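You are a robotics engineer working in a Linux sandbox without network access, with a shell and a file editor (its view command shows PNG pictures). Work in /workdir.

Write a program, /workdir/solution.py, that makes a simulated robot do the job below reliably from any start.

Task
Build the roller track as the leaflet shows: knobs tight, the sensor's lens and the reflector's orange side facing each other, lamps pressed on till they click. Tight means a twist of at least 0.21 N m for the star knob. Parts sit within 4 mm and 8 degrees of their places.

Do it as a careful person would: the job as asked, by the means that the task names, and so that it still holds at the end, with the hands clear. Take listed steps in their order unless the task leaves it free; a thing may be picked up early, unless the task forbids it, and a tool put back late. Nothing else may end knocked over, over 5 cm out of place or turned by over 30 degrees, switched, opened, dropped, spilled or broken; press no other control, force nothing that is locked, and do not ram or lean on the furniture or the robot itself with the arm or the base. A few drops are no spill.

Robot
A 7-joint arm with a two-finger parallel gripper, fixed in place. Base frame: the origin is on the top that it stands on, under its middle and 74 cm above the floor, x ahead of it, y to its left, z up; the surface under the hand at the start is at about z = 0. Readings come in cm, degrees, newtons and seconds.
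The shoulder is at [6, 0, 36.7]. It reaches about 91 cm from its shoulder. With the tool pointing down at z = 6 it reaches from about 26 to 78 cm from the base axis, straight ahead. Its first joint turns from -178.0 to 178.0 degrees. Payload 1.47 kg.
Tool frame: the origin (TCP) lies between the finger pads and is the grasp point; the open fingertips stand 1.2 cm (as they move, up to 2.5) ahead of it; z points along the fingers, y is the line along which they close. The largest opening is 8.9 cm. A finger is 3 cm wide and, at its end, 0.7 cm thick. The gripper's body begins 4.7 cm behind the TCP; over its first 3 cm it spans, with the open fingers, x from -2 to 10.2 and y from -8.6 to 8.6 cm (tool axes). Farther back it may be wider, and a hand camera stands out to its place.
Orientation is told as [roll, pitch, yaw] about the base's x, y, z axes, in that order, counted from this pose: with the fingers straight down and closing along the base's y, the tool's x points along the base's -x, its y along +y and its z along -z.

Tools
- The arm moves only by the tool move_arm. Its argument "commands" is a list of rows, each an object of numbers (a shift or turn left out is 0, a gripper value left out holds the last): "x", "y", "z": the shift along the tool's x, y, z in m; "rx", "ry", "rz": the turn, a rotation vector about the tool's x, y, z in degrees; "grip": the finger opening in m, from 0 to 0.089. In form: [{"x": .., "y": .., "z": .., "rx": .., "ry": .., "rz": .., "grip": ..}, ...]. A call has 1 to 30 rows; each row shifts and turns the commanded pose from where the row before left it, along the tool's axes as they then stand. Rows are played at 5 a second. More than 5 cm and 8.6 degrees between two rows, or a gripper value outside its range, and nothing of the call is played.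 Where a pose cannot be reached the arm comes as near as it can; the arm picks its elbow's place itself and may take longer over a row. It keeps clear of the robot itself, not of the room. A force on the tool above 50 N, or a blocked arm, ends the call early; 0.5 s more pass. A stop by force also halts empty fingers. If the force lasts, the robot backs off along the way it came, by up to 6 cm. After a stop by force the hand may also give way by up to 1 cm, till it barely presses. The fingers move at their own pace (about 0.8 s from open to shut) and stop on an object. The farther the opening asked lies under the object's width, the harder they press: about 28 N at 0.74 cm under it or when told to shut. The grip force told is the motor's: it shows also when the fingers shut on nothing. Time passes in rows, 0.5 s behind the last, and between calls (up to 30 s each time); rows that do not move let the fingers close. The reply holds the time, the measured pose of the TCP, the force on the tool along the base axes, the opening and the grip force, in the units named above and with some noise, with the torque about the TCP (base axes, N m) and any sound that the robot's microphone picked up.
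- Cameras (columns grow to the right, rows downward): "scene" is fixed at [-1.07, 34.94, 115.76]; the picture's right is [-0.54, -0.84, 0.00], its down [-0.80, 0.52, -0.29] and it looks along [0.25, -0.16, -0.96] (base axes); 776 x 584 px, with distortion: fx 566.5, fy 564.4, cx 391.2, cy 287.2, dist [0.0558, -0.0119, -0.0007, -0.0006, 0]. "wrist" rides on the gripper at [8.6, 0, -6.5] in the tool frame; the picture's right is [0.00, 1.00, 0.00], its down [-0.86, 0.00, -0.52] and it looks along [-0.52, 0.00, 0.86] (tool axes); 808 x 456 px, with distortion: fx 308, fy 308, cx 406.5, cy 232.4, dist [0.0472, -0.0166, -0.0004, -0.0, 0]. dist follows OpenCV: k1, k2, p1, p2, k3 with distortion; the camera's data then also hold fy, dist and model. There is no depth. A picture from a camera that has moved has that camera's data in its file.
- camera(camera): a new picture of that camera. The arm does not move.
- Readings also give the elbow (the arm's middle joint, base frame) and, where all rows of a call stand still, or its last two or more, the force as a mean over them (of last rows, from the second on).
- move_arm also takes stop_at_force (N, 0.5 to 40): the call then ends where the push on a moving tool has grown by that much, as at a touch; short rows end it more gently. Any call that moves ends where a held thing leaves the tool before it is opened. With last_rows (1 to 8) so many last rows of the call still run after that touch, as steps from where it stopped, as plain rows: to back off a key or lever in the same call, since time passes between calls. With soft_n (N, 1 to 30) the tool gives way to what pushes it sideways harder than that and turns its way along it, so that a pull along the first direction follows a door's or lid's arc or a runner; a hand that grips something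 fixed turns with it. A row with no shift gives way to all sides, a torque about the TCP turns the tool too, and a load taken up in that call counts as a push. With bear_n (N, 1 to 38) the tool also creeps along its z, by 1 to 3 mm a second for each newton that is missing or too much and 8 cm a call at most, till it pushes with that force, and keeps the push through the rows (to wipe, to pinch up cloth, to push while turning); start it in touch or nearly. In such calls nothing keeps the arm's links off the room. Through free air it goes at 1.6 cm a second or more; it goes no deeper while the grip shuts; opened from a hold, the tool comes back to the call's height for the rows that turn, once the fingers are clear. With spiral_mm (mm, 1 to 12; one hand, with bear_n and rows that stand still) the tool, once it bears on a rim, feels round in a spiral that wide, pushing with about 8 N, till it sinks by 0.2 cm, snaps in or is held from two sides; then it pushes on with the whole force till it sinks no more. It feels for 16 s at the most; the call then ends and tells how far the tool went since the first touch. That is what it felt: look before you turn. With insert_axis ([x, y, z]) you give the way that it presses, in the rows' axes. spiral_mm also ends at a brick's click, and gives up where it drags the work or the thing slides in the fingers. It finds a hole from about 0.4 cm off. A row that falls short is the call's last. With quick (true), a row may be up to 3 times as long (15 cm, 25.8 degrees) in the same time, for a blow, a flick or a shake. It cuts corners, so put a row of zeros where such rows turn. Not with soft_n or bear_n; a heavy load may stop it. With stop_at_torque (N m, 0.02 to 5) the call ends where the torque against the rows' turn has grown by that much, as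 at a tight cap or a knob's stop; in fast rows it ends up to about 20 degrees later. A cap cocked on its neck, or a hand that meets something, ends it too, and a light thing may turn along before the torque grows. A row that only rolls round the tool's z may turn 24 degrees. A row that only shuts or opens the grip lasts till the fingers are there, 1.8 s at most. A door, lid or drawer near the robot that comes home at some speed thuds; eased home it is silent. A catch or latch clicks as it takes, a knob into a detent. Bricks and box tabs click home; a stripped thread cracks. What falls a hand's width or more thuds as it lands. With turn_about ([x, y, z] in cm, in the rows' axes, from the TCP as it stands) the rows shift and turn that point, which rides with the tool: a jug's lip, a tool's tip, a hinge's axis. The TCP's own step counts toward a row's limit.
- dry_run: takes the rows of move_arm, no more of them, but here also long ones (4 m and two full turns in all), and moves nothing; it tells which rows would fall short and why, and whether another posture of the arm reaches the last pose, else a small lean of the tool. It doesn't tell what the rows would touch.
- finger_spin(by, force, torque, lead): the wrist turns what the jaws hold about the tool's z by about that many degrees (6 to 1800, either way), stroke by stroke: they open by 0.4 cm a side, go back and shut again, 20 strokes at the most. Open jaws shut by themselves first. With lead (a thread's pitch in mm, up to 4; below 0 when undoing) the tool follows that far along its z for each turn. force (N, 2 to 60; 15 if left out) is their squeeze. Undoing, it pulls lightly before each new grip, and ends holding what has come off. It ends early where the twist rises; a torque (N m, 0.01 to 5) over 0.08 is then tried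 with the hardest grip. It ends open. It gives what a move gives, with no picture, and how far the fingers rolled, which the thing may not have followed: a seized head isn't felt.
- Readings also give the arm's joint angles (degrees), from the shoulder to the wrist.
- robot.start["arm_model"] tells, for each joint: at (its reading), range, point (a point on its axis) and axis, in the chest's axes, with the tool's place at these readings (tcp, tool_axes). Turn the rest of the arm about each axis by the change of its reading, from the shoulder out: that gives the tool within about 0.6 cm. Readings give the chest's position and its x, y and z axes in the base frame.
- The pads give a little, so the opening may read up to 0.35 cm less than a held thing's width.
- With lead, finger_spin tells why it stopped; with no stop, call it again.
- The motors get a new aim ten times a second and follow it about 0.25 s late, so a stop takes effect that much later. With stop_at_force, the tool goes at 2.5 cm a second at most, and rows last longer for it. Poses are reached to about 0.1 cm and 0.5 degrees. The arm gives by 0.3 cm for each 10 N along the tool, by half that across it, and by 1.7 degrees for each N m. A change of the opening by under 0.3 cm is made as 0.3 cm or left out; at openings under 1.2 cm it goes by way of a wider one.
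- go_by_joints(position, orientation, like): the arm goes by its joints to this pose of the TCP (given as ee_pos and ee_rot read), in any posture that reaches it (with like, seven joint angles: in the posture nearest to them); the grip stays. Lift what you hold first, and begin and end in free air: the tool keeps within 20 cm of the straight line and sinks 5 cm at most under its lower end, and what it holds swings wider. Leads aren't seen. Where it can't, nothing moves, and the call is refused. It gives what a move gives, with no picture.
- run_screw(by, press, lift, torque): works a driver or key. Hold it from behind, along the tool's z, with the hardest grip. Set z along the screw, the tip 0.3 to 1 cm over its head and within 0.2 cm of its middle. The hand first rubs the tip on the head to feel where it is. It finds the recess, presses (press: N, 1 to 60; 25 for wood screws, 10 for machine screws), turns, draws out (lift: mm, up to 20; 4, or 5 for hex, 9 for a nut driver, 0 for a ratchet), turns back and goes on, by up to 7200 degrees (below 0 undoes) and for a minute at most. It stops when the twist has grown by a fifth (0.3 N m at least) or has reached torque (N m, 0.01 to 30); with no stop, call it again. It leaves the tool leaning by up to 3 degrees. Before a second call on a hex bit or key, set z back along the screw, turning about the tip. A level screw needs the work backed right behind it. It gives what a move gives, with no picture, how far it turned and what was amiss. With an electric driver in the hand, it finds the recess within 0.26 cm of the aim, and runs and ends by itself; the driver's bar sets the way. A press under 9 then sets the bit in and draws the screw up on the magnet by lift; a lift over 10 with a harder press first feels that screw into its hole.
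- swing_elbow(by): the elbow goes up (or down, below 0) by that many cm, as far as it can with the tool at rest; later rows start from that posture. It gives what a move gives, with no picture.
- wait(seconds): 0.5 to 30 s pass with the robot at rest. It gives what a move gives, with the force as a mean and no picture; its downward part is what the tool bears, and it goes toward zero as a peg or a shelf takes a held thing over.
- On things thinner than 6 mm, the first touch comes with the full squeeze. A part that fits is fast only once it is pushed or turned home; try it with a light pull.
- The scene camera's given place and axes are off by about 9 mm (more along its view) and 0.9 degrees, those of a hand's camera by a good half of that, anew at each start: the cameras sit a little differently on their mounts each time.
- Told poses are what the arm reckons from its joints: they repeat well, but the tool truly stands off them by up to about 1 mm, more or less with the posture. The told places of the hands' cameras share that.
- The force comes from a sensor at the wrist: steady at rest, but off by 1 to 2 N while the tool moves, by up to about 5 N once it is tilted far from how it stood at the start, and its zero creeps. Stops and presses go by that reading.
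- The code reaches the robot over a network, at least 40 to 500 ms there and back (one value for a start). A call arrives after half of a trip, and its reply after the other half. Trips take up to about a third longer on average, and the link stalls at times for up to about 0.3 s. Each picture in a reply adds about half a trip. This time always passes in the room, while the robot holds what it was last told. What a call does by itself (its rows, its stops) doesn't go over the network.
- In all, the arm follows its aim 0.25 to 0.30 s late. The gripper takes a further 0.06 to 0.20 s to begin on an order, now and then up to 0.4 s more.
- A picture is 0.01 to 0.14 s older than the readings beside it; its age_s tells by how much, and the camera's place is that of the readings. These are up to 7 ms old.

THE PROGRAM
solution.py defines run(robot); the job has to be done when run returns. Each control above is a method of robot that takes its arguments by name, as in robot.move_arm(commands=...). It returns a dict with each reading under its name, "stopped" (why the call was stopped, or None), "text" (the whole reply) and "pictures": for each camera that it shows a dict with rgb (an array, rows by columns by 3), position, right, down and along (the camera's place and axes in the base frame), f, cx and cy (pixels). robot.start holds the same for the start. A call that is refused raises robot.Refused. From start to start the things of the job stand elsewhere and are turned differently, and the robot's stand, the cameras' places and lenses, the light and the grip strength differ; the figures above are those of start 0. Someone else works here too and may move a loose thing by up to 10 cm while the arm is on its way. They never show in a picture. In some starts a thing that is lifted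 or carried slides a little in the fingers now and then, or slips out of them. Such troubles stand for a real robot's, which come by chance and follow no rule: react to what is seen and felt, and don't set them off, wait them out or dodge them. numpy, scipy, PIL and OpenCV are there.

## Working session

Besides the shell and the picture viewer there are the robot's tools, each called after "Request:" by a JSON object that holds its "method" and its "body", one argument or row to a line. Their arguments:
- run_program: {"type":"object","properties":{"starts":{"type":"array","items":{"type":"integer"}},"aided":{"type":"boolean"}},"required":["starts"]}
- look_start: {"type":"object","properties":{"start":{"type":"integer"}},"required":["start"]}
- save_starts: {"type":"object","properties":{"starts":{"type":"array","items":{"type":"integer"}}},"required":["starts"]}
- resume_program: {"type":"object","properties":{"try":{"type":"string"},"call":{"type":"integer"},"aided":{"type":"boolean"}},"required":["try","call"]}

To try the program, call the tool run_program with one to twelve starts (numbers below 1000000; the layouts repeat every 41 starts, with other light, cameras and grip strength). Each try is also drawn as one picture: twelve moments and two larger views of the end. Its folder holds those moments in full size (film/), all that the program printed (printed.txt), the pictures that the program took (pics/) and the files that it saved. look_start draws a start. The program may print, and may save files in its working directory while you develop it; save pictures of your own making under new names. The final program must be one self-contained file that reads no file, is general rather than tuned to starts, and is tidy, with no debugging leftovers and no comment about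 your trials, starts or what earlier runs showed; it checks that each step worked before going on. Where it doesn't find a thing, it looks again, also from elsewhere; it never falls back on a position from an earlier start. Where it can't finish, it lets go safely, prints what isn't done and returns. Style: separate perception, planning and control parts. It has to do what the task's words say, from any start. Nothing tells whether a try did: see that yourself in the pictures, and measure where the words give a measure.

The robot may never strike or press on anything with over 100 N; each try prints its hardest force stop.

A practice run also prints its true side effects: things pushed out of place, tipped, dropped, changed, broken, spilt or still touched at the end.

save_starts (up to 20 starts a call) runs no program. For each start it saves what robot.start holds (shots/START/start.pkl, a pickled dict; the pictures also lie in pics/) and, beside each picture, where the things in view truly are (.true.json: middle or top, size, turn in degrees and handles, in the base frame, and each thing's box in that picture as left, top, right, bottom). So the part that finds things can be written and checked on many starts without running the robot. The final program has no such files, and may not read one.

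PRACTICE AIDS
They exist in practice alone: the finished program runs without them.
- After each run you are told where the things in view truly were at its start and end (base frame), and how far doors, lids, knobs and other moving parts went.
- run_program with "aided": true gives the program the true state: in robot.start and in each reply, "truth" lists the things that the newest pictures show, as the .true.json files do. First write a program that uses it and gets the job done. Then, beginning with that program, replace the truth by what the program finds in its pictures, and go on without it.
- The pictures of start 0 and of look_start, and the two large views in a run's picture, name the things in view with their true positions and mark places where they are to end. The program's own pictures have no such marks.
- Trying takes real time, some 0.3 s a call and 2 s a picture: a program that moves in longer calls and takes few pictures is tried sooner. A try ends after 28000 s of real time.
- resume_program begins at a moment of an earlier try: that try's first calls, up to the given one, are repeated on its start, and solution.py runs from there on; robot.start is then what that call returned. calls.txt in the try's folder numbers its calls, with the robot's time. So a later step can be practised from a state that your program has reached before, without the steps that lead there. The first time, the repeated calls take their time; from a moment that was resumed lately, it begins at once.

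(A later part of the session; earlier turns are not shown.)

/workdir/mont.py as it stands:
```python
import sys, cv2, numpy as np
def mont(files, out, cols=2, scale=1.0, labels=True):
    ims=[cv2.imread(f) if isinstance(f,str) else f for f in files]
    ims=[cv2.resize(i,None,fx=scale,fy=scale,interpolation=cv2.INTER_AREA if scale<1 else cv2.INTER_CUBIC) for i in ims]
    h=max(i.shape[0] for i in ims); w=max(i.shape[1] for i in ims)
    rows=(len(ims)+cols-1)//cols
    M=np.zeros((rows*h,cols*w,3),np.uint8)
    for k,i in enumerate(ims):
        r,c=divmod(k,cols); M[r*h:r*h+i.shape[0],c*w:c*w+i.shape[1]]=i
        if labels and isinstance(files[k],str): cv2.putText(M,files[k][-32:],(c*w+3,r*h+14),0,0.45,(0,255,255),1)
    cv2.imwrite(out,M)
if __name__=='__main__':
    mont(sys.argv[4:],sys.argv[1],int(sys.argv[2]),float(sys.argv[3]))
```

```bash
cd /workdir && cat src/e_finding.py
```

```text
# ======================================================================================
# Perception: finding the frame, the holders and the parts
# ======================================================================================

CELL = 0.5
SURE, LIKELY, DOUBTFUL = 0.6, 0.46, 0.3


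class Plot:
    """A level grid on which the evidence of several views is gathered."""

    def __init__(self, centre, half_x, half_y):
        self.centre = centre
        self.cells = np.stack(np.meshgrid(np.arange(-half_x, half_x, CELL), np.arange(-half_y, half_y, CELL), [0.0],
                                          indexing='ij'), -1)[:, :, 0]

    def points(self, height):
        return apply(self.centre, self.cells + height * Z)

    def evidence(self, views, paint, height):
        """For each cell, the share of the views that show the paint there at this height."""
        points, seen, shown = self.points(height), 0.3, 0.0
        for view in views:
            weight, like = view.testimony(points, paint)
            seen, shown = seen + weight, shown + weight * like
        return shown / seen

    def best_matches(self, evidence, template, size, count, apart_by):
        """Flat poses where a template, a function of |x| and |y|, agrees best with the evidence."""
        steps = np.arange(-size, size + CELL / 2, CELL)
        offsets = np.stack(np.meshgrid(steps, steps, indexing='ij'), -1)
        yaws = np.arange(0, 180, 3.0)
        scores = []
        for yaw in yaws:
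            kernel = template(*np.abs(np.moveaxis(offsets @ spin(2, yaw)[:2, :2], -1, 0))).astype(np.float32)
            scores.append(cv2.filter2D(evidence.astype(np.float32), -1, kernel / kernel[kernel > 0].sum(),
                                       borderType=cv2.BORDER_CONSTANT))
        best, turn, matches = np.max(scores, 0), np.argmax(scores, 0), []
        for _ in range(count):
            cell = np.unravel_index(best.argmax(), best.shape)
            place = flat_pose(*self.cells[cell][:2], yaws[turn[cell]])
            matches.append((best[cell], self.centre @ place))
            best[(np.abs(apply(inverse(place), self.cells)[..., :2]) < apart_by).all(-1)] = -np.inf
        return matches


def spot_frame(views):
    """Roughly where the frame's two blue bars are, its x pointing away from the robot, and how sure that is."""
    plot = Plot(pose((30, 0, 0)), 55, 75)
    points, seen, blue = plot.points(5.5), 0.3, 0.0
    for view in views:
        pixels = view.project(points)
        seen, blue = seen + view.shows(pixels), blue + view.shows(pixels) * view.likeness(BLUE, pixels)
    score, frame = plot.best_matches(np.sqrt(blue / seen), lambda x, y: np.where(
        (np.abs(x - 9.6) < 1.8) & (y < 20.5), 1, -0.4 * ((np.abs(x - 9.6) < 5) & (y < 24))), 28, 1, 1)[0]
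    return (frame if frame[:3, 0] @ frame[:3, 3] > 0 else frame @ turned(2, 180)), score


def bar_template(half_x, half_y, rim=1.0):
    return lambda x, y: np.where((x < half_x) & (y < half_y), 1, -0.6 * ((x < half_x + rim) & (y < half_y + rim)))


def nearest_views(views, point, count):
    """The views that show a point best."""
    def merit(view):
        hidden = view.depth is not None and not view.reaches(point)[0]
        return length(point - view.eye) * (2.0 if hidden else 1)
    return sorted((view for view in views if view.shows(view.project(point), 10)), key=merit)[:count]


FLAT = stiffness_of((3, 3, 0.02), (0.05, 0.05, 15))


def find_leaflet(frame, views):
    """The leaflet stands beyond the lamp's side: it is where the warm paper ends at its borders."""
    border = [(y, z) for y in (-1, 1) for z in np.linspace(-0.9, 0.9, 12)]
    border = np.array(border + [(y, z) for z, y in border])
    sheet = pose(LEAFLET.centre[0], LEAFLET.axes[0])
    places = np.array([frame @ flat_pose(x, y, yaw)
                       for x in range(13, 31) for y in range(-12, 13) for yaw in range(-24, 25, 3)])
    views, score = nearest_views(views[::-1], apply(frame, (29, 0, 13)), 6), 0.0
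    for sign in (1, -1):
        probes = apply(sheet, np.c_[np.zeros(len(border)), border * (LEAFLET.half[0, 1:] - 0.9 * sign)])
        points = places[:, None, :3, 3] + probes @ np.swapaxes(places[:, :3, :3], 1, 2)
        for view in views:
            pixels = view.project(points)
            score = score + sign * ((view.likeness(PAPER, pixels) - 0.5) * view.shows(pixels)).sum(1)
    return fit(LEAFLET[:1], places[np.argmax(score)], views, FRAME.at(frame), FLAT, (8, 5, 3), gap=8.0)[0]


def find_holder(shape, half_x, half_y, wood, plot, views, others, telltale=None):
    """The pose of the rack or the board, from the evidence of wood; what stands on its plate tells the way round."""
    place = plot.best_matches(wood, bar_template(half_x, half_y, 2.5), half_x + 8, 1, 1)[0][1]
    views = nearest_views(views, place[:3, 3], 4)
    place = max((fit(shape, place @ turned(2, turn), views, others, FLAT, (12, 8, 5, 3, 2), gap=6.0) for turn in (0, 180)),
                key=lambda found: found[1])[0]
    ways = [fit(shape, place @ flat_pose(shift, 0, turn), views, others, FLAT, (6, 4, 3, 2), gap=6.0)
            for turn in (0, 180) for shift in (0, -2.1, 2.1, -4.2, 4.2)]

    def merit(way, score):
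        score += fit(shape[1:], way, views, others, FLAT / 0.1 ** 2, (3, 2), gap=3.0)[1]
        return score + (agreement(telltale, np.array(rack_places(telltale, way)), views)[1].max() / 2 if telltale else 0)

    return max(ways, key=lambda way: merit(*way))[0]


def agreement(kind, places, views, thinning=1):
    """For each pose of a part: how much its paints speak for it, and the share of them that is seen."""
    gain, total = np.zeros(len(places)), np.full(len(places), 1e-6)
    turns = np.swapaxes(places[:, :3, :3], 1, 2)
    for paint in np.unique(kind.paints):
        cue = {WHITE: BRIGHT, METAL: SHINY}.get(paint, paint)
        if cue in kind.cues or (cue < METAL and not kind.bar):
            chosen = np.nonzero(kind.paints == paint)[0][::thinning]
            points, normals = places[:, None, :3, 3] + kind.points[chosen] @ turns, kind.normals[chosen] @ turns
            for view in views:
                frontal = dot(normals, unit(view.eye - points))
                near_side = np.nonzero(frontal > 0)
                if len(near_side[0]):
                    weight, like = view.testimony(points[near_side], cue)
                    if cue == BRIGHT:
                        shaded = 0.6 * view.likeness(WHITE, view.project(points[near_side]))
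                        like = np.where(normals[near_side][:, 2] > 0.7, 0.3 + 1.2 * like, shaded)
                    weight = weight * frontal[near_side]
                    gain += np.bincount(near_side[0], weight * (like - 0.45), len(places))
                    total += np.bincount(near_side[0], weight, len(places))
    return gain, gain / total + 0.45


def clues(kind, plot, views, known):
    """Spots where the paints suggest a part of this kind, as flat poses, the likeliest first."""
    heights = kind.bar[2] if kind.bar else (1.4, 2.8) if kind.round else (1.0, 2.4, 6.4, 7.6)
    ranked = []
    for cue in kind.cues:
        found, kept = [], []
        for height in heights:
            free = known.distance(plot.points(height), 1.0)
            evidence = plot.evidence(views, cue, height) * (free > 0.4)
            if kind.bar:
                matches = plot.best_matches(evidence - (free < -0.05), bar_template(*kind.bar[:2], 0.6), kind.bar[1] + 1.5,
                                            kind.count + 8, (2.5, 1.3 * kind.bar[1]))
            else:
                spots = ndimage.gaussian_filter(evidence, 1.8) - 0.8 * ndimage.gaussian_filter(evidence, 5)
                peaks = np.argwhere((spots == ndimage.maximum_filter(spots, 5)) & (spots > 0.05))
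                matches = [(2 * spots[i, j], plot.centre @ pose(plot.cells[i, j])) for i, j in peaks]
            found += [(strength, shifted(place, height * Z)) for strength, place in matches if strength > 0.12]
        for _, place in sorted(found, key=lambda clue: -clue[0])[:60]:
            if all(apart(place, other)[0] > 1.8 for other in kept):
                kept.append(place)
        ranked += enumerate(kept)
    return [place for _, place in sorted(ranked, key=lambda clue: clue[0])]


def resting_guesses(kind, clue, views, known):
    """Poses in which a part may rest level at a clue: the best shift of each rest and turn."""
    spot, groups = clue[:3, 3], []
    below = spot[2] + 0.5 - known.cast(spot + 0.5 * Z, -Z[None])[0][0]
    steps = np.arange(-1.2, 1.3, 0.6)
    shifts = [(x, y, 0) for x in steps for y in ([0] if kind.bar else steps)]
    for rest in kind.rests:
        if kind.bar:
            turns, hub = (0,) if kind.round else (0, 180), np.zeros(3)
            floors = {0.0, max(0.0, spot[2] - apply(rest, kind.middle)[2])}
        else:
            turns = (0,) if kind.round and abs(rest[2, 2]) > 0.99 else range(0, 360, 20)
            floors, hub = {0.0, round(max(below, 0.0), 1)}, apply(rest, kind.middle if kind.round else 6.4 * Z) * (1, 1, 0)
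        for floor, turn in itertools.product(floors, turns):
            base = pose(spot * (1, 1, 0) + floor * Z, clue[:3, :3] @ spin(2, turn))
            groups.append([base @ shifted(rest, shift - hub) for shift in shifts])
    groups = np.array(groups)
    gains = agreement(kind, groups.reshape(-1, 4, 4), views, 3)[0].reshape(groups.shape[:2])
    return groups[np.arange(len(groups)), gains.argmax(1)]


def tumbled_guesses(kind, clue, views, known):
    """Poses in any attitude at a clue, bred in separate families from random ones by how well they suit the views."""
    chance, families, brood, extent = np.random.default_rng(0), 12, 90, kind.size.max()
    count, thinning = families * brood, len(kind.points) // 100 + 1
    turns = Rotation.from_quat(chance.normal(size=(count, 4)))
    if kind.bar:
        rolls = np.c_[chance.normal(0, 12, count), chance.uniform(0, 360, count), 180 * chance.integers(2, size=count)]
        turns = Rotation.from_matrix(clue[:3, :3] @ spin(0, rolls[:, 0]) @ spin(2, rolls[:, 2]) @ spin(1, rolls[:, 1])
                                     @ kind.rests[0][:3, :3])
    middles = clue[:3, 3] + chance.normal(0, 0.5 + extent / 20, (count, 3))
    for spread in (1.0, 0.7, 0.5, 0.35, 0.25, 0.15, 0.1, 0.0):
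        places = np.tile(np.eye(4), (count, 1, 1))
        places[:, :3, :3], places[:, :3, 3] = turns.as_matrix(), middles - turns.apply(kind.middle)
        points = places[:, None, :3, 3] + kind.points[::3 * thinning] @ np.swapaxes(places[:, :3, :3], 1, 2)
        sunk = np.maximum(-np.minimum(known.distance(points, 0.1), points[..., 2]), 0).sum(1)
        merit = agreement(kind, places, views, thinning)[0] - 3 * sunk
        best = merit.reshape(families, brood).argmax(1) + brood * np.arange(families)
        parents, noise = np.repeat(best, brood), spread * chance.normal(size=(count, 6)) * chance.random((count, 1)) * 2
        noise[::brood] = 0
        middles = middles[parents] + noise[:, :3] * (0.4 + extent / 25)
        turns = turns[parents] * Rotation.from_rotvec(noise[:, 3:] * np.minimum(2.4 / np.sqrt(kind.size @ (1 - np.eye(3)) ** 2), 0.5) / 2)
    return places[best]


def upright_about_axis(kind, place):
    """The like pose of a round part whose x points up as far as it can."""
    if not kind.round or abs(place[2, 2]) > 0.95:
        return place
    return place @ turned(2, heading(place[2, :2]))


def loose(kind, place):
    return stiffness_of(1.5, (20, 20, 0.1 if kind.round else 20), place[:3, :3])


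def judged(kind, place, views, known, stiffness, reaches=(6, 4, 3, 2, 2)):
    """A part's pose fitted to the views, and how well they bear it out (0 to 1)."""
    place, edges = fit(kind.shape, place, views, known, stiffness, reaches, 4.0 if kind.bar else 2.5, kind.middle)
    paints = agreement(kind, place[None], views)[1][0]
    sunk = max(-kind.foot(place), (kind.depths - known.distance(apply(place, kind.core), 2.0)).max())
    return place, edges * ramp(paints, 0.15, 0.6) * ramp(sunk, 1.1, 0.5)


def settled(kind, place, score, views, known):
    """The level pose in place of a fitted one, if the views bear that out as well."""
    ups = [rest[2, :3] for rest in kind.rests]
    if kind.round and abs(place[2, 2]) < 0.7:
        ups = [unit(place[2, :3] * (1, 1, 0))]
    up = place[:3, :3] @ min(ups, key=lambda own: angle_between(own, place[2, :3]))
    middle = apply(place, kind.middle)
    level = pose(middle, aligning(up, Z) @ place[:3, :3]) @ pose(-kind.middle)
    floors = np.array([0.0, RAIL_PLATE, RACK_FLOOR, RACK_AXLE - 1.25, BOARD_TOP])
    lift = min(floors - kind.foot(level), key=lambda rise: abs(rise) - 0.1 * (rise == -kind.foot(level)))
    if angle_between(up, Z) < 12 and abs(lift) < 0.35:
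        level, level_score = judged(kind, shifted(level, lift * Z), views, known, FLAT, (3, 2, 2))
        if level_score > score - 0.05:
            return upright_about_axis(kind, level), level_score
    return upright_about_axis(kind, place), score


def slid_to_its_ends(kind, place, views, known):
    """A long part's pose, shifted lengthwise to where its ends are seen best."""
    axis, shifts = place[:3, kind.size.argmax()], np.arange(-3.6, 3.7, 0.2)
    merit = -0.02 * np.abs(shifts)
    for view in views:
        contour = Contour(kind.shape.at(place), view, known, 2.0)
        weight = contour.border * np.abs(unit(contour.slope) @ axis) ** 2
        for i, shift in enumerate(shifts):
            contour.pixels = view.project(contour.points + shift * axis)
            offsets, quality = contour.search(2)
            merit[i] += (weight * quality * ramp(np.abs(offsets), 2.0, 0.7)).sum()
    return shifted(place, shifts[merit.argmax()] * axis)


def recognise(kind, clue, views, known, guesses):
    """The best pose of a part at a clue, and its score."""
    views = nearest_views(views, clue[:3, 3], 5)
    if not views:
        return clue, 0.0
    places = guesses(kind, clue, views, known)
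    gains, shares = agreement(kind, places, views, 3)
    tried, fits = [], []
    for i in np.argsort(-gains):
        place = places[i]
        fresh = all(apart(place, other)[1] > (5 if kind.bar else 35) or abs(place[2, 3] - other[2, 3]) > 1 for other in tried)
        if shares[i] > 0.25 and len(tried) < (9 if kind is RAIL else 4) and fresh:
            tried.append(place)
            fits.append(judged(kind, place, views, known, loose(kind, place)))
    place, score = max(fits, key=lambda found: found[1], default=(clue, 0.0))
    if kind.bar and score > 0.1:
        slid = slid_to_its_ends(kind, place, views, known)
        place, score = max((place, score), judged(kind, slid, views, known, loose(kind, slid), (3, 2, 2)),
                           key=lambda found: found[1])
    return settled(kind, place, score, views, known) if score > 0.2 else (place, score)


def confirm(kind, hint, views, known):
    """The pose of a part that is expected at a hint, and its score."""
    views = nearest_views(views, apply(hint, kind.middle), 5)
    if not views or agreement(kind, hint[None], views)[1][0] < 0.25:
        return hint, 0.0
    place, score = judged(kind, hint, views, known, loose(kind, hint), (5, 3, 2, 2))
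    return settled(kind, place, score, views, known) if score > 0.2 else (place, score)


def is_free(kind, place, known):
    """Whether a pose is not taken by the known things; the underside may well touch them."""
    return np.mean(known.distance(apply(place, kind.points[kind.normals @ place[2, :3] > -0.5]), 0.5) < 0.1) < 0.3


def find_parts(kind, wanted, plot, views, known, hints, guesses, credible):
    """Up to so many credible poses of parts of a kind that the views show beside the known things, with their scores."""
    sure, unsure = [], []

    def best():
        found, taken = list(sure), known
        for place, score in sorted(unsure, key=lambda candidate: -candidate[1]):
            if len(found) < wanted and is_free(kind, place, taken):
                found.append((place, score))
                taken = taken + kind.shape.at(place)
        return found

    def attempts():
        for hint in hints:
            if is_free(kind, hint, known):
                yield confirm(kind, hint, views, known)
        for rank, clue in enumerate(clues(kind, plot, views, known)[:2 * wanted + 40]):
            if rank > 2 * wanted + 10 and sum(score > LIKELY for _, score in best()) == wanted:
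                break
            if known.distance(clue[None, :3, 3])[0] > 0:
                yield recognise(kind, clue, views, known, guesses)

    for place, score in attempts():
        if credible(kind, place, score) and is_free(kind, place, known):
            (sure if score > SURE else unsure).append((place, score))
            known = known + kind.shape.at(place) if score > SURE else known
        if len(sure) == wanted:
            break
    return best()


def rack_places(kind, rack):
    """Where the rack can hold parts of a kind."""
    if kind is END_STOP:
        return [rack @ pose((RACK_STOP, 0, RACK_FLOOR + 3.5))]
    return [rack @ pose((x, 0, RACK_AXLE), LYING) for x in RACK_SLOTS if kind in (STEEL_ROLLER, BRAKE_ROLLER)]
```

```bash
cd /workdir && cat src/h_routes.py && cat dev.py hooks.py build.py
```

```text
# ======================================================================================
# Planning: free room, and routes through it
# ======================================================================================

PALM_SKIN = PALM.skin(1.6)[0]
NO_POINTS = np.zeros((0, 3))


@functools.lru_cache(maxsize=None)
def finger_skin(opening, spacing):
    fingers = finger_shapes(opening)
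    pads = np.abs(fingers.centre[:, 2] - hand_tip(opening)) < 3
    return np.r_[fingers[pads].skin(spacing)[0], fingers[~pads].skin(2 * spacing)[0]]


def along(path, shift=0.8):
    """All poses on the straight ways from each pose of a path to the next."""
    return path[:1] + [step for before, after in zip(path, path[1:]) for step in between(before, after, shift)]


class Room:
    """The free room between the table and the obstacles on it."""

    def __init__(self, obstacles):
        self.obstacles = obstacles

    def gaps(self, points, limit=2.0):
        return np.minimum(self.obstacles.distance(points, limit), points[..., 2] + 0.25)

    def swept(self, poses, points, limit=2.0):
        """For each pose, the least gap left by points that ride on it."""
        poses = np.array(poses)
        return self.gaps(poses[:, None, :3, 3] + points @ np.swapaxes(poses[:, :3, :3], 1, 2), limit).min(1)

    def hand_gap(self, poses, opening):
        """The least gap of the fingers; the palm has to keep farther off."""
        gap = self.swept(poses, finger_skin(round(opening, 1), 0.5), 1.0).min()
        return gap if gap < 0 else min(gap, self.swept(poses[::2] + poses[-1:], PALM_SKIN).min() - 0.7)

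    def limb_gaps(self, joints):
        elbow, wrist = limbs(joints)[:2]
        balls = [wrist + share * (elbow - wrist) for share in np.linspace(0, 1, 6)] + [carried(joints, -25 * Z[None])[:, 0]]
        return self.gaps(np.stack(balls, 1), 12.0).min(1) - 6.5

    def leeway(self, joints, opening, load):
        """For each posture: the least gap to the things about, and to the arm itself."""
        own = np.minimum(trunk_gap(joints), trunk_gap(joints, load, 1.0) if len(load) else np.inf)
        points = carried(joints, np.r_[finger_skin(round(opening, 1), 1.2), PALM_SKIN[::3], load])
        return np.minimum(self.gaps(points, 3.0).min(1), self.limb_gaps(joints)), own

    def route(self, start, goal, opening, load=NO_POINTS, shunned=()):
        """Postures that lead from start to goal on straight joint lines, as low as is safe; None if none are found."""
        ends = np.array([start, goal])
        end_gaps, end_own = self.leeway(ends, opening, load)

        def free(joints):
            """Near its ends a route may be tighter than elsewhere. A laden arm keeps off singular postures."""
            gaps, own = self.leeway(joints, opening, load)
            away = length(limbs(joints)[2][:, None] - limbs(ends)[2])
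            turned_away = np.abs(joints[:, None] - ends).max(2)
            good = ((gaps >= np.minimum(2.5, (end_gaps - 0.4 + 0.15 * away).min(1)))
                    & (own >= np.minimum(3.5, (end_own - 0.4 + 0.02 * turned_away).min(1))))
            fine = possible(joints) & (nimbleness(joints) > 0.1 if len(load) else True)
            for other in shunned:
                fine &= np.abs(joints - other).max(1) > 15
            return good & (fine | (turned_away.min(1) < 15))

        def passable(a, b):
            line = np.linspace(a, b, int(np.abs(a - b).max() / 2) + 2)
            return free(line[::-5]).all() and free(line).all()

        if passable(start, goal):
            return [goal]
        above = waypoints(start, goal)
        route = shortest_route(np.r_[ends, above[possible(above) & free(above)]], passable)
        detour = None if route else grown_route(start, goal, passable, np.random.default_rng(len(shunned)))
        return shortest_route(np.array([start, goal] + detour[1:-1]), passable) if detour else route


def shortest_route(nodes, passable):
    """The cheapest chain of postures from the first of some to the second, or None."""
    lengths, checked = leg_lengths(nodes), functools.lru_cache(None)(lambda i, j: passable(nodes[i], nodes[j]))
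    while True:
        before, path = dijkstra(lengths, indices=0, return_predecessors=True)[1], [1]
        while path[0] > 0:
            path.insert(0, before[path[0]])
        if path[0] < 0:
            return None
        blocked = next((leg for leg in zip(path, path[1:]) if not checked(*sorted(leg))), None)
        if blocked is None:
            return list(nodes[path[1:]])
        lengths[blocked] = lengths[blocked[::-1]] = np.inf


def grown_route(start, goal, passable, chance):
    """A chain of postures found by growing a tree from each end toward random postures, or None."""
    trees = ([[start]], [[goal]])
    for i in range(3000):
        side = i % 2
        aim = start + chance.random(7) * (goal - start) + chance.normal(0, 20 + i / 80, 7)
        chain = min(trees[side], key=lambda chain: length(chain[-1] - aim))
        new = chain[-1] + unit(aim - chain[-1]) * chance.uniform(10, 50)
        if possible(new) and passable(chain[-1], new):
            trees[side].append(chain + [new])
            other = min(trees[1 - side], key=lambda chain: length(chain[-1] - new))
            if passable(new, other[-1]):
                return (chain + [new] + other[::-1])[::-1 if side else 1]
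    return None


def leg_lengths(nodes):
    """The cost of going from each posture to each other: the tool's way, the joints' turn and a stop."""
    tcp, middle = limbs(nodes)[2], limbs((nodes[:, None] + nodes) / 2)[2]
    way = length(middle - tcp)
    return way + way.T + np.abs(nodes[:, None] - nodes).max(2) / 8 + 6


def waypoints(start, goal):
    """Postures above the ends of a route, drawn in or let out, and between them."""
    found = []
    for joints, height, pull in itertools.product((start, goal), (14, 20, 27, 36), (0, 0.6)):
        tool = tool_at(joints)
        out = tool[:3, 3] * (1, 1, 0)
        near = posture(shifted(tool, Z * max(3, height - tool[2, 3]) + pull * (44 * unit(out) - out)), joints)[0]
        found.append(joints if near is None else near)
    found = np.array(found)
    return np.r_[found, (found[:8] + found[8:]) / 2]


def hops(start, goal, bend):
    """Splits a joint line so that no hop bends off the straight way by more than bend cm, or twice as many degrees."""
    first, middle, last = (tool_at(joints) for joints in (start, (start + goal) / 2, goal))
    far, turn = apart(middle, nudged(first, difference(first, last) / 2))
    if far < bend and turn < 2 * bend and np.abs(goal - start).max() < 150:
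        return [goal]
    return hops(start, (start + goal) / 2, bend) + hops((start + goal) / 2, goal, bend)


def survey_poses(frame, turn=0):
    """Poses from which the hand's camera sees the whole bench."""
    for azimuth, far in zip((100, 80, 60, 42, 22, 8, -10, -28, -45, -62, -80, -100), itertools.cycle((False, True))):
        yaw = heading(frame[:3, 0]) + azimuth + turn
        yield pose(spin(2, yaw) @ X * (56 if far else 40) + 38 * Z, pointing(yaw, 28 if far else 16))


def calibration_poses(frame):
    """Poses over the frame that differ by a roll of the last joint alone."""
    spot = apply(frame, (4, 0, 25))
    joints = posture(pose(spot, pointing(heading(spot - SHOULDER))))[0]
    return [np.r_[joints[:6], roll] for roll in (-135, -45, 45, 135)]


def viewing_postures(spot, seat, room, start, turn=0):
    """Postures from which the hand's camera sees a spot from above and from all sides that it can."""
    outward, found = heading(spot - SHOULDER) + turn, []
    sides = [[(outward + side + more, tilt) for more, tilt in ((0, 0), (-25, 0), (25, 0), (0, 12))] for side in (-80, 0, 80)]
    above = [(outward + more, tilt) for tilt in (31, 18) for more in (0, -50, 50)]
    behind = [(outward + more, tilt) for tilt in (58, 48) for more in (0, -30, 30)]
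    for choices in [above, *sides, behind]:
        for distance, (yaw, tilt) in itertools.product((25, 32, 40), choices):
            axes = pointing(yaw, tilt)
            tool = pose(spot - axes @ (seat[:3, 3] + seat[:3, 2] * distance), axes)
            if room.swept([tool], np.r_[finger_skin(WIDE, 1.2), PALM_SKIN], 4.0)[0] > 3.5:
                joints, effort = posture(tool, found[-1] if found else start)
                if effort < 12 and room.limb_gaps(joints[None])[0] > 3:
                    found.append(joints)
                    break
    return found
"""dev helpers: from dev import * gives all of src"""
import glob as _g, pickle, json, sys, os, time
for _f in sorted(_g.glob('/workdir/src/*.py')):
    exec(compile(open(_f).read(),_f,'exec'),globals())
from mont import mont
np.set_printoptions(precision=2,suppress=True,linewidth=170)
def loadpic(f):
    c=json.load(open(f.replace('.png','.json')));c['rgb']=cv2.imread(f)[:,:,::-1];return c
def draw(view,solids,im=None,s=1,gain=1.6,blockers=None,col=(0,255,0),sp=2.0):
    if im is None:
        im=cv2.convertScaleAbs(np.ascontiguousarray(view.rgb[:,:,::-1]),alpha=gain); im=cv2.resize(im,None,fx=s,fy=s,interpolation=cv2.INTER_CUBIC)
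    for so in solids:
        c=Contour(so,view,blockers,sp)
        for u in c.pixels:
            x,y=int(round((u[0]+.5)*s-.5)),int(round((u[1]+.5)*s-.5))
            im[max(y,0):y+1+(s>1),max(x,0):x+1+(s>1)]=col
    return im
def cropat(view,im,P,s,r):
    u=view.project(np.array(P,float))*s;M=np.array([[1,0,r-round(u[0])],[0,1,r-round(u[1])]],float)
    return cv2.warpAffine(im,M,(2*r,2*r))
def loadsurvey(f):
    s=pickle.load(open(f,'rb'));cam=Camera();views=[]
    for v in s['views']:
        p=dict(v['pic']);p['rgb']=cv2.imdecode(np.frombuffer(p['rgb'],np.uint8),1)
        w=View(p,cam,opening=v['opening']);w.tool=w.told@inverse(s['seat']);w.tag=v['tag'];views.append(w)
    cam.balance([w.rgb for w in views]);return cam,views
def ortho(views,F,z=0,xr=(-50,50),yr=(-75,75),res=.2):
    xs=np.arange(xr[1],xr[0],-res);ys=np.arange(yr[1],yr[0],-res)
    P=apply(F,np.stack(np.meshgrid(xs,ys,[z],indexing='ij'),-1)[:,:,0]);acc=np.zeros(P.shape);best=np.full(P.shape[:2],1e9)
    for v in views:
        u=v.project(P);d=np.linalg.norm(P-v.eye,axis=-1);ok=v.shows(u)&((u[...,1]<290)|(abs(u[...,0]-404)<110));d[~ok]=1e9
        m=d<best;acc[m]=sample(v.image(),u)[m];best=np.minimum(best,d)
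    return np.ascontiguousarray(np.clip(acc[:,:,::-1]*140,0,255).astype(np.uint8))
NS=(1,3,4,5,6,8,9,12,19,22,26,28)
def survey(n):
    d=pickle.load(open(f'/workdir/data/s{n}.pkl','rb'));cam=Camera();cam.mount,cam.grey,cam.calibrated=d['mount'],d['grey'],True;views=[]
    for w in d['views']:
        v=View(dict(rgb=cv2.imdecode(np.frombuffer(w['rgb'],np.uint8),1),right=X,down=Y,along=Z,position=X,f=w['focal'][0],fy=w['focal'][1],cx=w['middle'][0],cy=w['middle'][1],dist=w['bend']),cam,w['tool'],w['opening'])
        v.told,v.slack=w['told'],w['slack'];v.update();views.append(v)
    return d['frame'],views
def truths(n):
    out={}
    for f in _g.glob(f'/workdir/shots/{n}/pics/*.true.json'):
        for t in json.load(open(f))['things']: out[(t['name'],tuple(t['centre']))]=t
    return list(out.values())
KN={k.name:k for k in KINDS}
def loadstate(run,call=None,tag='*'):
    fs=sorted(_g.glob(f'/workdir/runs/{run}/state/*_{tag}.pkl'));f=[x for x in fs if call is None or int(os.path.basename(x)[:4])<=call][-1]
    d=pickle.load(open(f,'rb'));sc=None
    if 'frame' in d:
        sc=Scene(d['frame']);sc.furniture=Solid(*d['furniture']);sc.backdrop=Solid(*d['backdrop']);sc.rack=d['rack']
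        for a,P,s,st in d['parts']:
            p=Part(KN[a],P,s);p.step=None if st is None else STEPS[st];p.front_known=True;sc.parts.append(p)
        d['held']=None if d['held'] is None else sc.parts[d['held']];d['grip']=d['grip'] and Grip(*d['grip'])
    return d,sc
def loadviews(run,c0,c1):
    """views taken at calls c0..c1"""
    fs=sorted(_g.glob(f'/workdir/runs/{run}/state/*_look.pkl'));out=[];cam=Camera();cam.calibrated=True
    last=pickle.load(open(fs[-1],'rb'));cam.mount=last['mount'];cam.grey=last['grey']
    for i,f in enumerate(fs):
        if c0<=int(os.path.basename(f)[:4])<=c1:
            d=pickle.load(open(f,'rb'));v=View(loadpic(sorted(_g.glob(f'/workdir/runs/{run}/pics/*_wrist.png'),key=lambda n:int(os.path.basename(n).split('_')[0]))[i+2]),cam,d['view']['tool'],d['view']['opening']);v.told=d['view']['told'];v.update();v.call=d['call'];v.truth=d['truth'];out.append(v)
    return out
def savescene(sc,n):
    pickle.dump(dict(frame=sc.frame,furniture=sc.furniture.fields(),backdrop=sc.backdrop.fields(),rack=sc.rack,held=None,grip=None,parts=[(p.kind.name,p.pose,p.score,p.step and STEPS.index(p.step)) for p in sc.parts]),open(f'/workdir/v/scene{n}.pkl','wb'))
def loadscene(n):
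    d=pickle.load(open(f'/workdir/v/scene{n}.pkl','rb'));sc=Scene(d['frame']);sc.furniture=Solid(*d['furniture']);sc.backdrop=Solid(*d['backdrop']);sc.rack=d['rack']
    for a,P,s,st in d['parts']:
        p=Part(KN[a],P,s);p.step=None if st is None else STEPS[st];p.front_known=True;sc.parts.append(p)
    return sc
PAL={BLUE:(200,80,20),CYAN:(220,170,40),YELLOW:(20,190,230),ORANGE:(20,120,240),RED:(30,30,210),GREEN:(50,160,40),WOOD:(100,160,210),PAPER:(230,240,245),BLACK:(50,50,50),WHITE:(250,250,250),METAL:(170,170,170),PLAIN:(120,120,120)}
def render(solid,eye,at,size=(500,400),f=700):
    eye,at=np.array(eye,float),np.array(at,float);z=unit(at-eye);x=unit(np.cross(z,Z+1e-3*X));y=np.cross(z,x)
    u,v=np.meshgrid(np.arange(size[0])-size[0]/2,np.arange(size[1])-size[1]/2);rays=unit(u[...,None]*x+v[...,None]*y+f*z).reshape(-1,3)
    im=np.zeros((len(rays),3))
    for i in range(0,len(rays),20000):
        d,p,n=solid.cast(eye,rays[i:i+20000]);c=np.array([PAL[k] for k in solid.paint])[p]*(.65+.35*(n@unit(np.array([.3,.5,.8]))))[:,None];c[p<0]=(200,205,200);im[i:i+20000]=c
    return im.reshape(size[1],size[0],3).astype(np.uint8)
"""dev logging: exec'd after the sources. Writes log.txt and state/*.pkl in the cwd."""
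import os,pickle,time as _time,traceback as _tb
class _L: f=None;t=0;calls=0;pics=0;w=None;truth=None
def log(*a):
    if _L.f is None: _L.f=open('log.txt','w');os.makedirs('state',exist_ok=True)
    print(f'{_L.t:6.0f} #{_L.calls:<4}',*[np.round(x,2) if isinstance(x,(float,np.floating,np.ndarray)) else x for x in a],file=_L.f,flush=True)
def loc(p):
    return apply(inverse(_L.w.scene.frame),p) if _L.w and _L.w.scene else p
class Proxy:
    def __init__(s,r): s.r=r;s.start=r.start;s.Refused=r.Refused
    def __getattr__(s,n):
        def f(**k):
            try: rep=getattr(s.r,n)(**k)
            except s.r.Refused as e: log('   REFUSED',n,str(e)[:60],_L.w and _L.w.arm.joints.round(),np.round(k.get('like',0)),np.round(k.get('position',0)));raise
            _L.calls+=1;_L.t=rep.get('t',_L.t)
            if n=='camera': _L.truth=rep.get('truth')
            if 'ee_pos' in rep:
                tx=rep['text'];h=re.findall(r'heard[^|\n]*',tx)
                if rep['stopped'] or h or n=='finger_spin' or 'bear_n' in k:
                    log('     ',n,{a:b for a,b in k.items() if a not in('commands','like','position','orientation','insert_axis')},loc(np.array(rep['ee_pos'])),'w',rep['width'],'F',rep['wrist_force'],str(rep['stopped'])[:90],h,re.findall(r'fingers rolled[^|]*\| strokes[^|]*',tx), tx[-200:].replace('\n',' ') if 'bear_n' in k else '')
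            return rep
        return f
def _wrap(cls,name,before=None,after=None):
    o=getattr(cls,name)
    def f(self,*a,**k):
        if before: before(self,*a,**k)
        t=_time.process_time();r=o(self,*a,**k)
        if after: after(self,r,_time.process_time()-t,*a,**k)
        return r
    setattr(cls,name,f)
def dumpstate(tag,view=None):
    w=_L.w;sc=w.scene
    d=dict(tag=tag,call=_L.calls,mount=w.arm.camera.mount,grey=w.arm.camera.grey,seat=w.arm.seat,joints=w.arm.joints,opening=w.arm.opening,truth=_L.truth,fixed=[STEPS.index(s) for s in w.fixed])
    if view: d['view']=dict(told=view.told,tool=view.tool,opening=view.opening,focal=view.focal,middle=view.middle,bend=view.bend)
    if sc: d.update(frame=sc.frame,furniture=sc.furniture.fields(),backdrop=sc.backdrop.fields(),rack=sc.rack,parts=[(p.kind.name,p.pose,p.score,p.step and STEPS.index(p.step)) for p in sc.parts],
        held=sc.parts.index(w.held) if w.held in sc.parts else None,grip=w.grip and tuple(w.grip),failures=w.planner.failures)
    pickle.dump(d,open(f'state/{_L.calls:04d}_{tag}.pkl','wb'))
def _lean(T): return int(round(angle_between(T[:3,2],-Z)))
def _mv(m): return 'None' if not m else f'SHOVE {m.part.kind.name} at {np.round(loc(m.part.middle()),1)} by {np.round(m.place[:3,3]-m.part.pose[:3,3],1)} lean {_lean(m.pick.tool)} cost {m.pick.cost:.1f}' if isinstance(m,Shove) else f"{m.part.kind.name} at {np.round(loc(m.part.middle()),1)} -> {m.step.name if m.step else np.round(loc(m.drop.place[:3,3]),0)} lean {_lean(m.pick.tool) if m.pick else '-'},{_lean(m.drop.tool)} cost {m.grip.cost:.1f},{m.pick.cost if m.pick else 0:.1f},{m.drop.cost:.1f} op {m.pick.opening if m.pick else 0:.1f},{m.drop.opening:.1f} ways {len(m.pick.loaded) if m.pick else 0}"
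def _terr(kind,P):
    c=[np.array(t['centre']) for t in (_L.truth or []) if kind.name.split()[-1] in t['name']] if isinstance(_L.truth,list) else []
    d=min((apply(P,kind.middle)-x for x in c),key=np.linalg.norm,default=None)
    return '' if d is None or np.linalg.norm(d)>3 else f'err {np.round(d,2)}'
_wrap(Worker,'__init__',after=lambda s,r,t,*a:setattr(_L,'w',s))
_wrap(Arm,'look',after=lambda s,r,t:dumpstate('look',r))
_wrap(Job,'advance',before=lambda s,st:(log('ADVANCE',st.name),dumpstate('advance')))
_wrap(Job,'recover',before=lambda s,e:(log('SETBACK',str(e),[(p.kind.name,np.round(loc(p.middle()),1)) for p in e.doubtful]),dumpstate('setback')))
_wrap(Job,'survey',before=lambda s:log('SURVEY'))
_wrap(Worker,'look_again',before=lambda s,parts,spot,*a,**k:log(' look_again',[p.kind.name for p in parts],loc(spot)))
_wrap(Worker,'approach',before=lambda s,m:log(' MOVE',_mv(m)))
_wrap(Worker,'grasp',after=lambda s,r,t,m:log('  grasped w',s.arm.opening))
_wrap(Worker,'set_down',before=lambda s:log(' set_down'))
_wrap(Worker,'lower',after=lambda s,r,t,tool:log('  lowered, above',r))
_wrap(Planner,'next_move',after=lambda s,r,t,st:(t>5 or not r) and log(' planned',bool(r),'cpu',t))
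_wrap(Scene,'search',before=lambda s,*a,**k:setattr(s,'_old',list(s.parts)),after=lambda s,r,t,v,*a,**k:log('  search',len(v),'views cpu',t,[(p.kind.name,np.round(loc(p.middle()),1).tolist(),round(float(p.pose[2,2]),2),round(float(p.score),2))+(() if p.front_known else ('front?',)) for p in s.parts if p not in s._old],'MISSING' if any(map(s.missing,KINDS)) else '',[k.name for k in KINDS if s.missing(k)]))
_wrap(Scene,'displaced',after=lambda s,r,t,v:r and log('  DISPLACED',[p.step.name for p in r]))
def _rf(s,r,t,p,v):
    if sys._getframe(2).f_code.co_name in('approach','leave','grasp') or r[1]<.3: log('  refit',sys._getframe(2).f_code.co_name,p.kind.name,'score',r[1],'moved',np.array(apart(p.pose@pose(p.kind.middle),r[0]@pose(p.kind.middle))),_terr(p.kind,r[0]))
_wrap(Scene,'refitted',after=_rf)
def _hp(s,r,t,p,g,v):
    d=difference(pose(),inverse(r[0])@g.tool);pt=apply(inverse(r[0]),g.point)-apply(inverse(g.tool),g.point)
    log('  held score',r[1],'shift',pt,'turn',np.degrees(d[3:]),_terr(p.kind,v.tool@inverse(r[0])))
_wrap(Scene,'held_pose',after=_hp)
_wrap(Scene,'frame_near',after=lambda s,r,t,st,v,h:log('  frame',(r@st.place)[:3,3]-(s.frame@st.place)[:3,3],np.degrees(difference(s.frame,r)[3:])))
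_run=run
def run(robot):
    np.set_printoptions(precision=2,suppress=True,linewidth=250)
    log('start')
    try: _run(Proxy(robot))
    except Exception: log(_tb.format_exc());raise
    log('END frame',_L.w.scene.frame[:3,3],heading(_L.w.scene.frame[:3,0]))
import glob,sys
s=''.join(open(f).read() for f in sorted(glob.glob('/workdir/src/*.py')))
if 'dev' in sys.argv: s+='\nimport sys\n'+open('/workdir/hooks.py').read()+''.join(open(f).read() for f in sys.argv[2:])
open('/workdir/solution.py','w').write(s)
```

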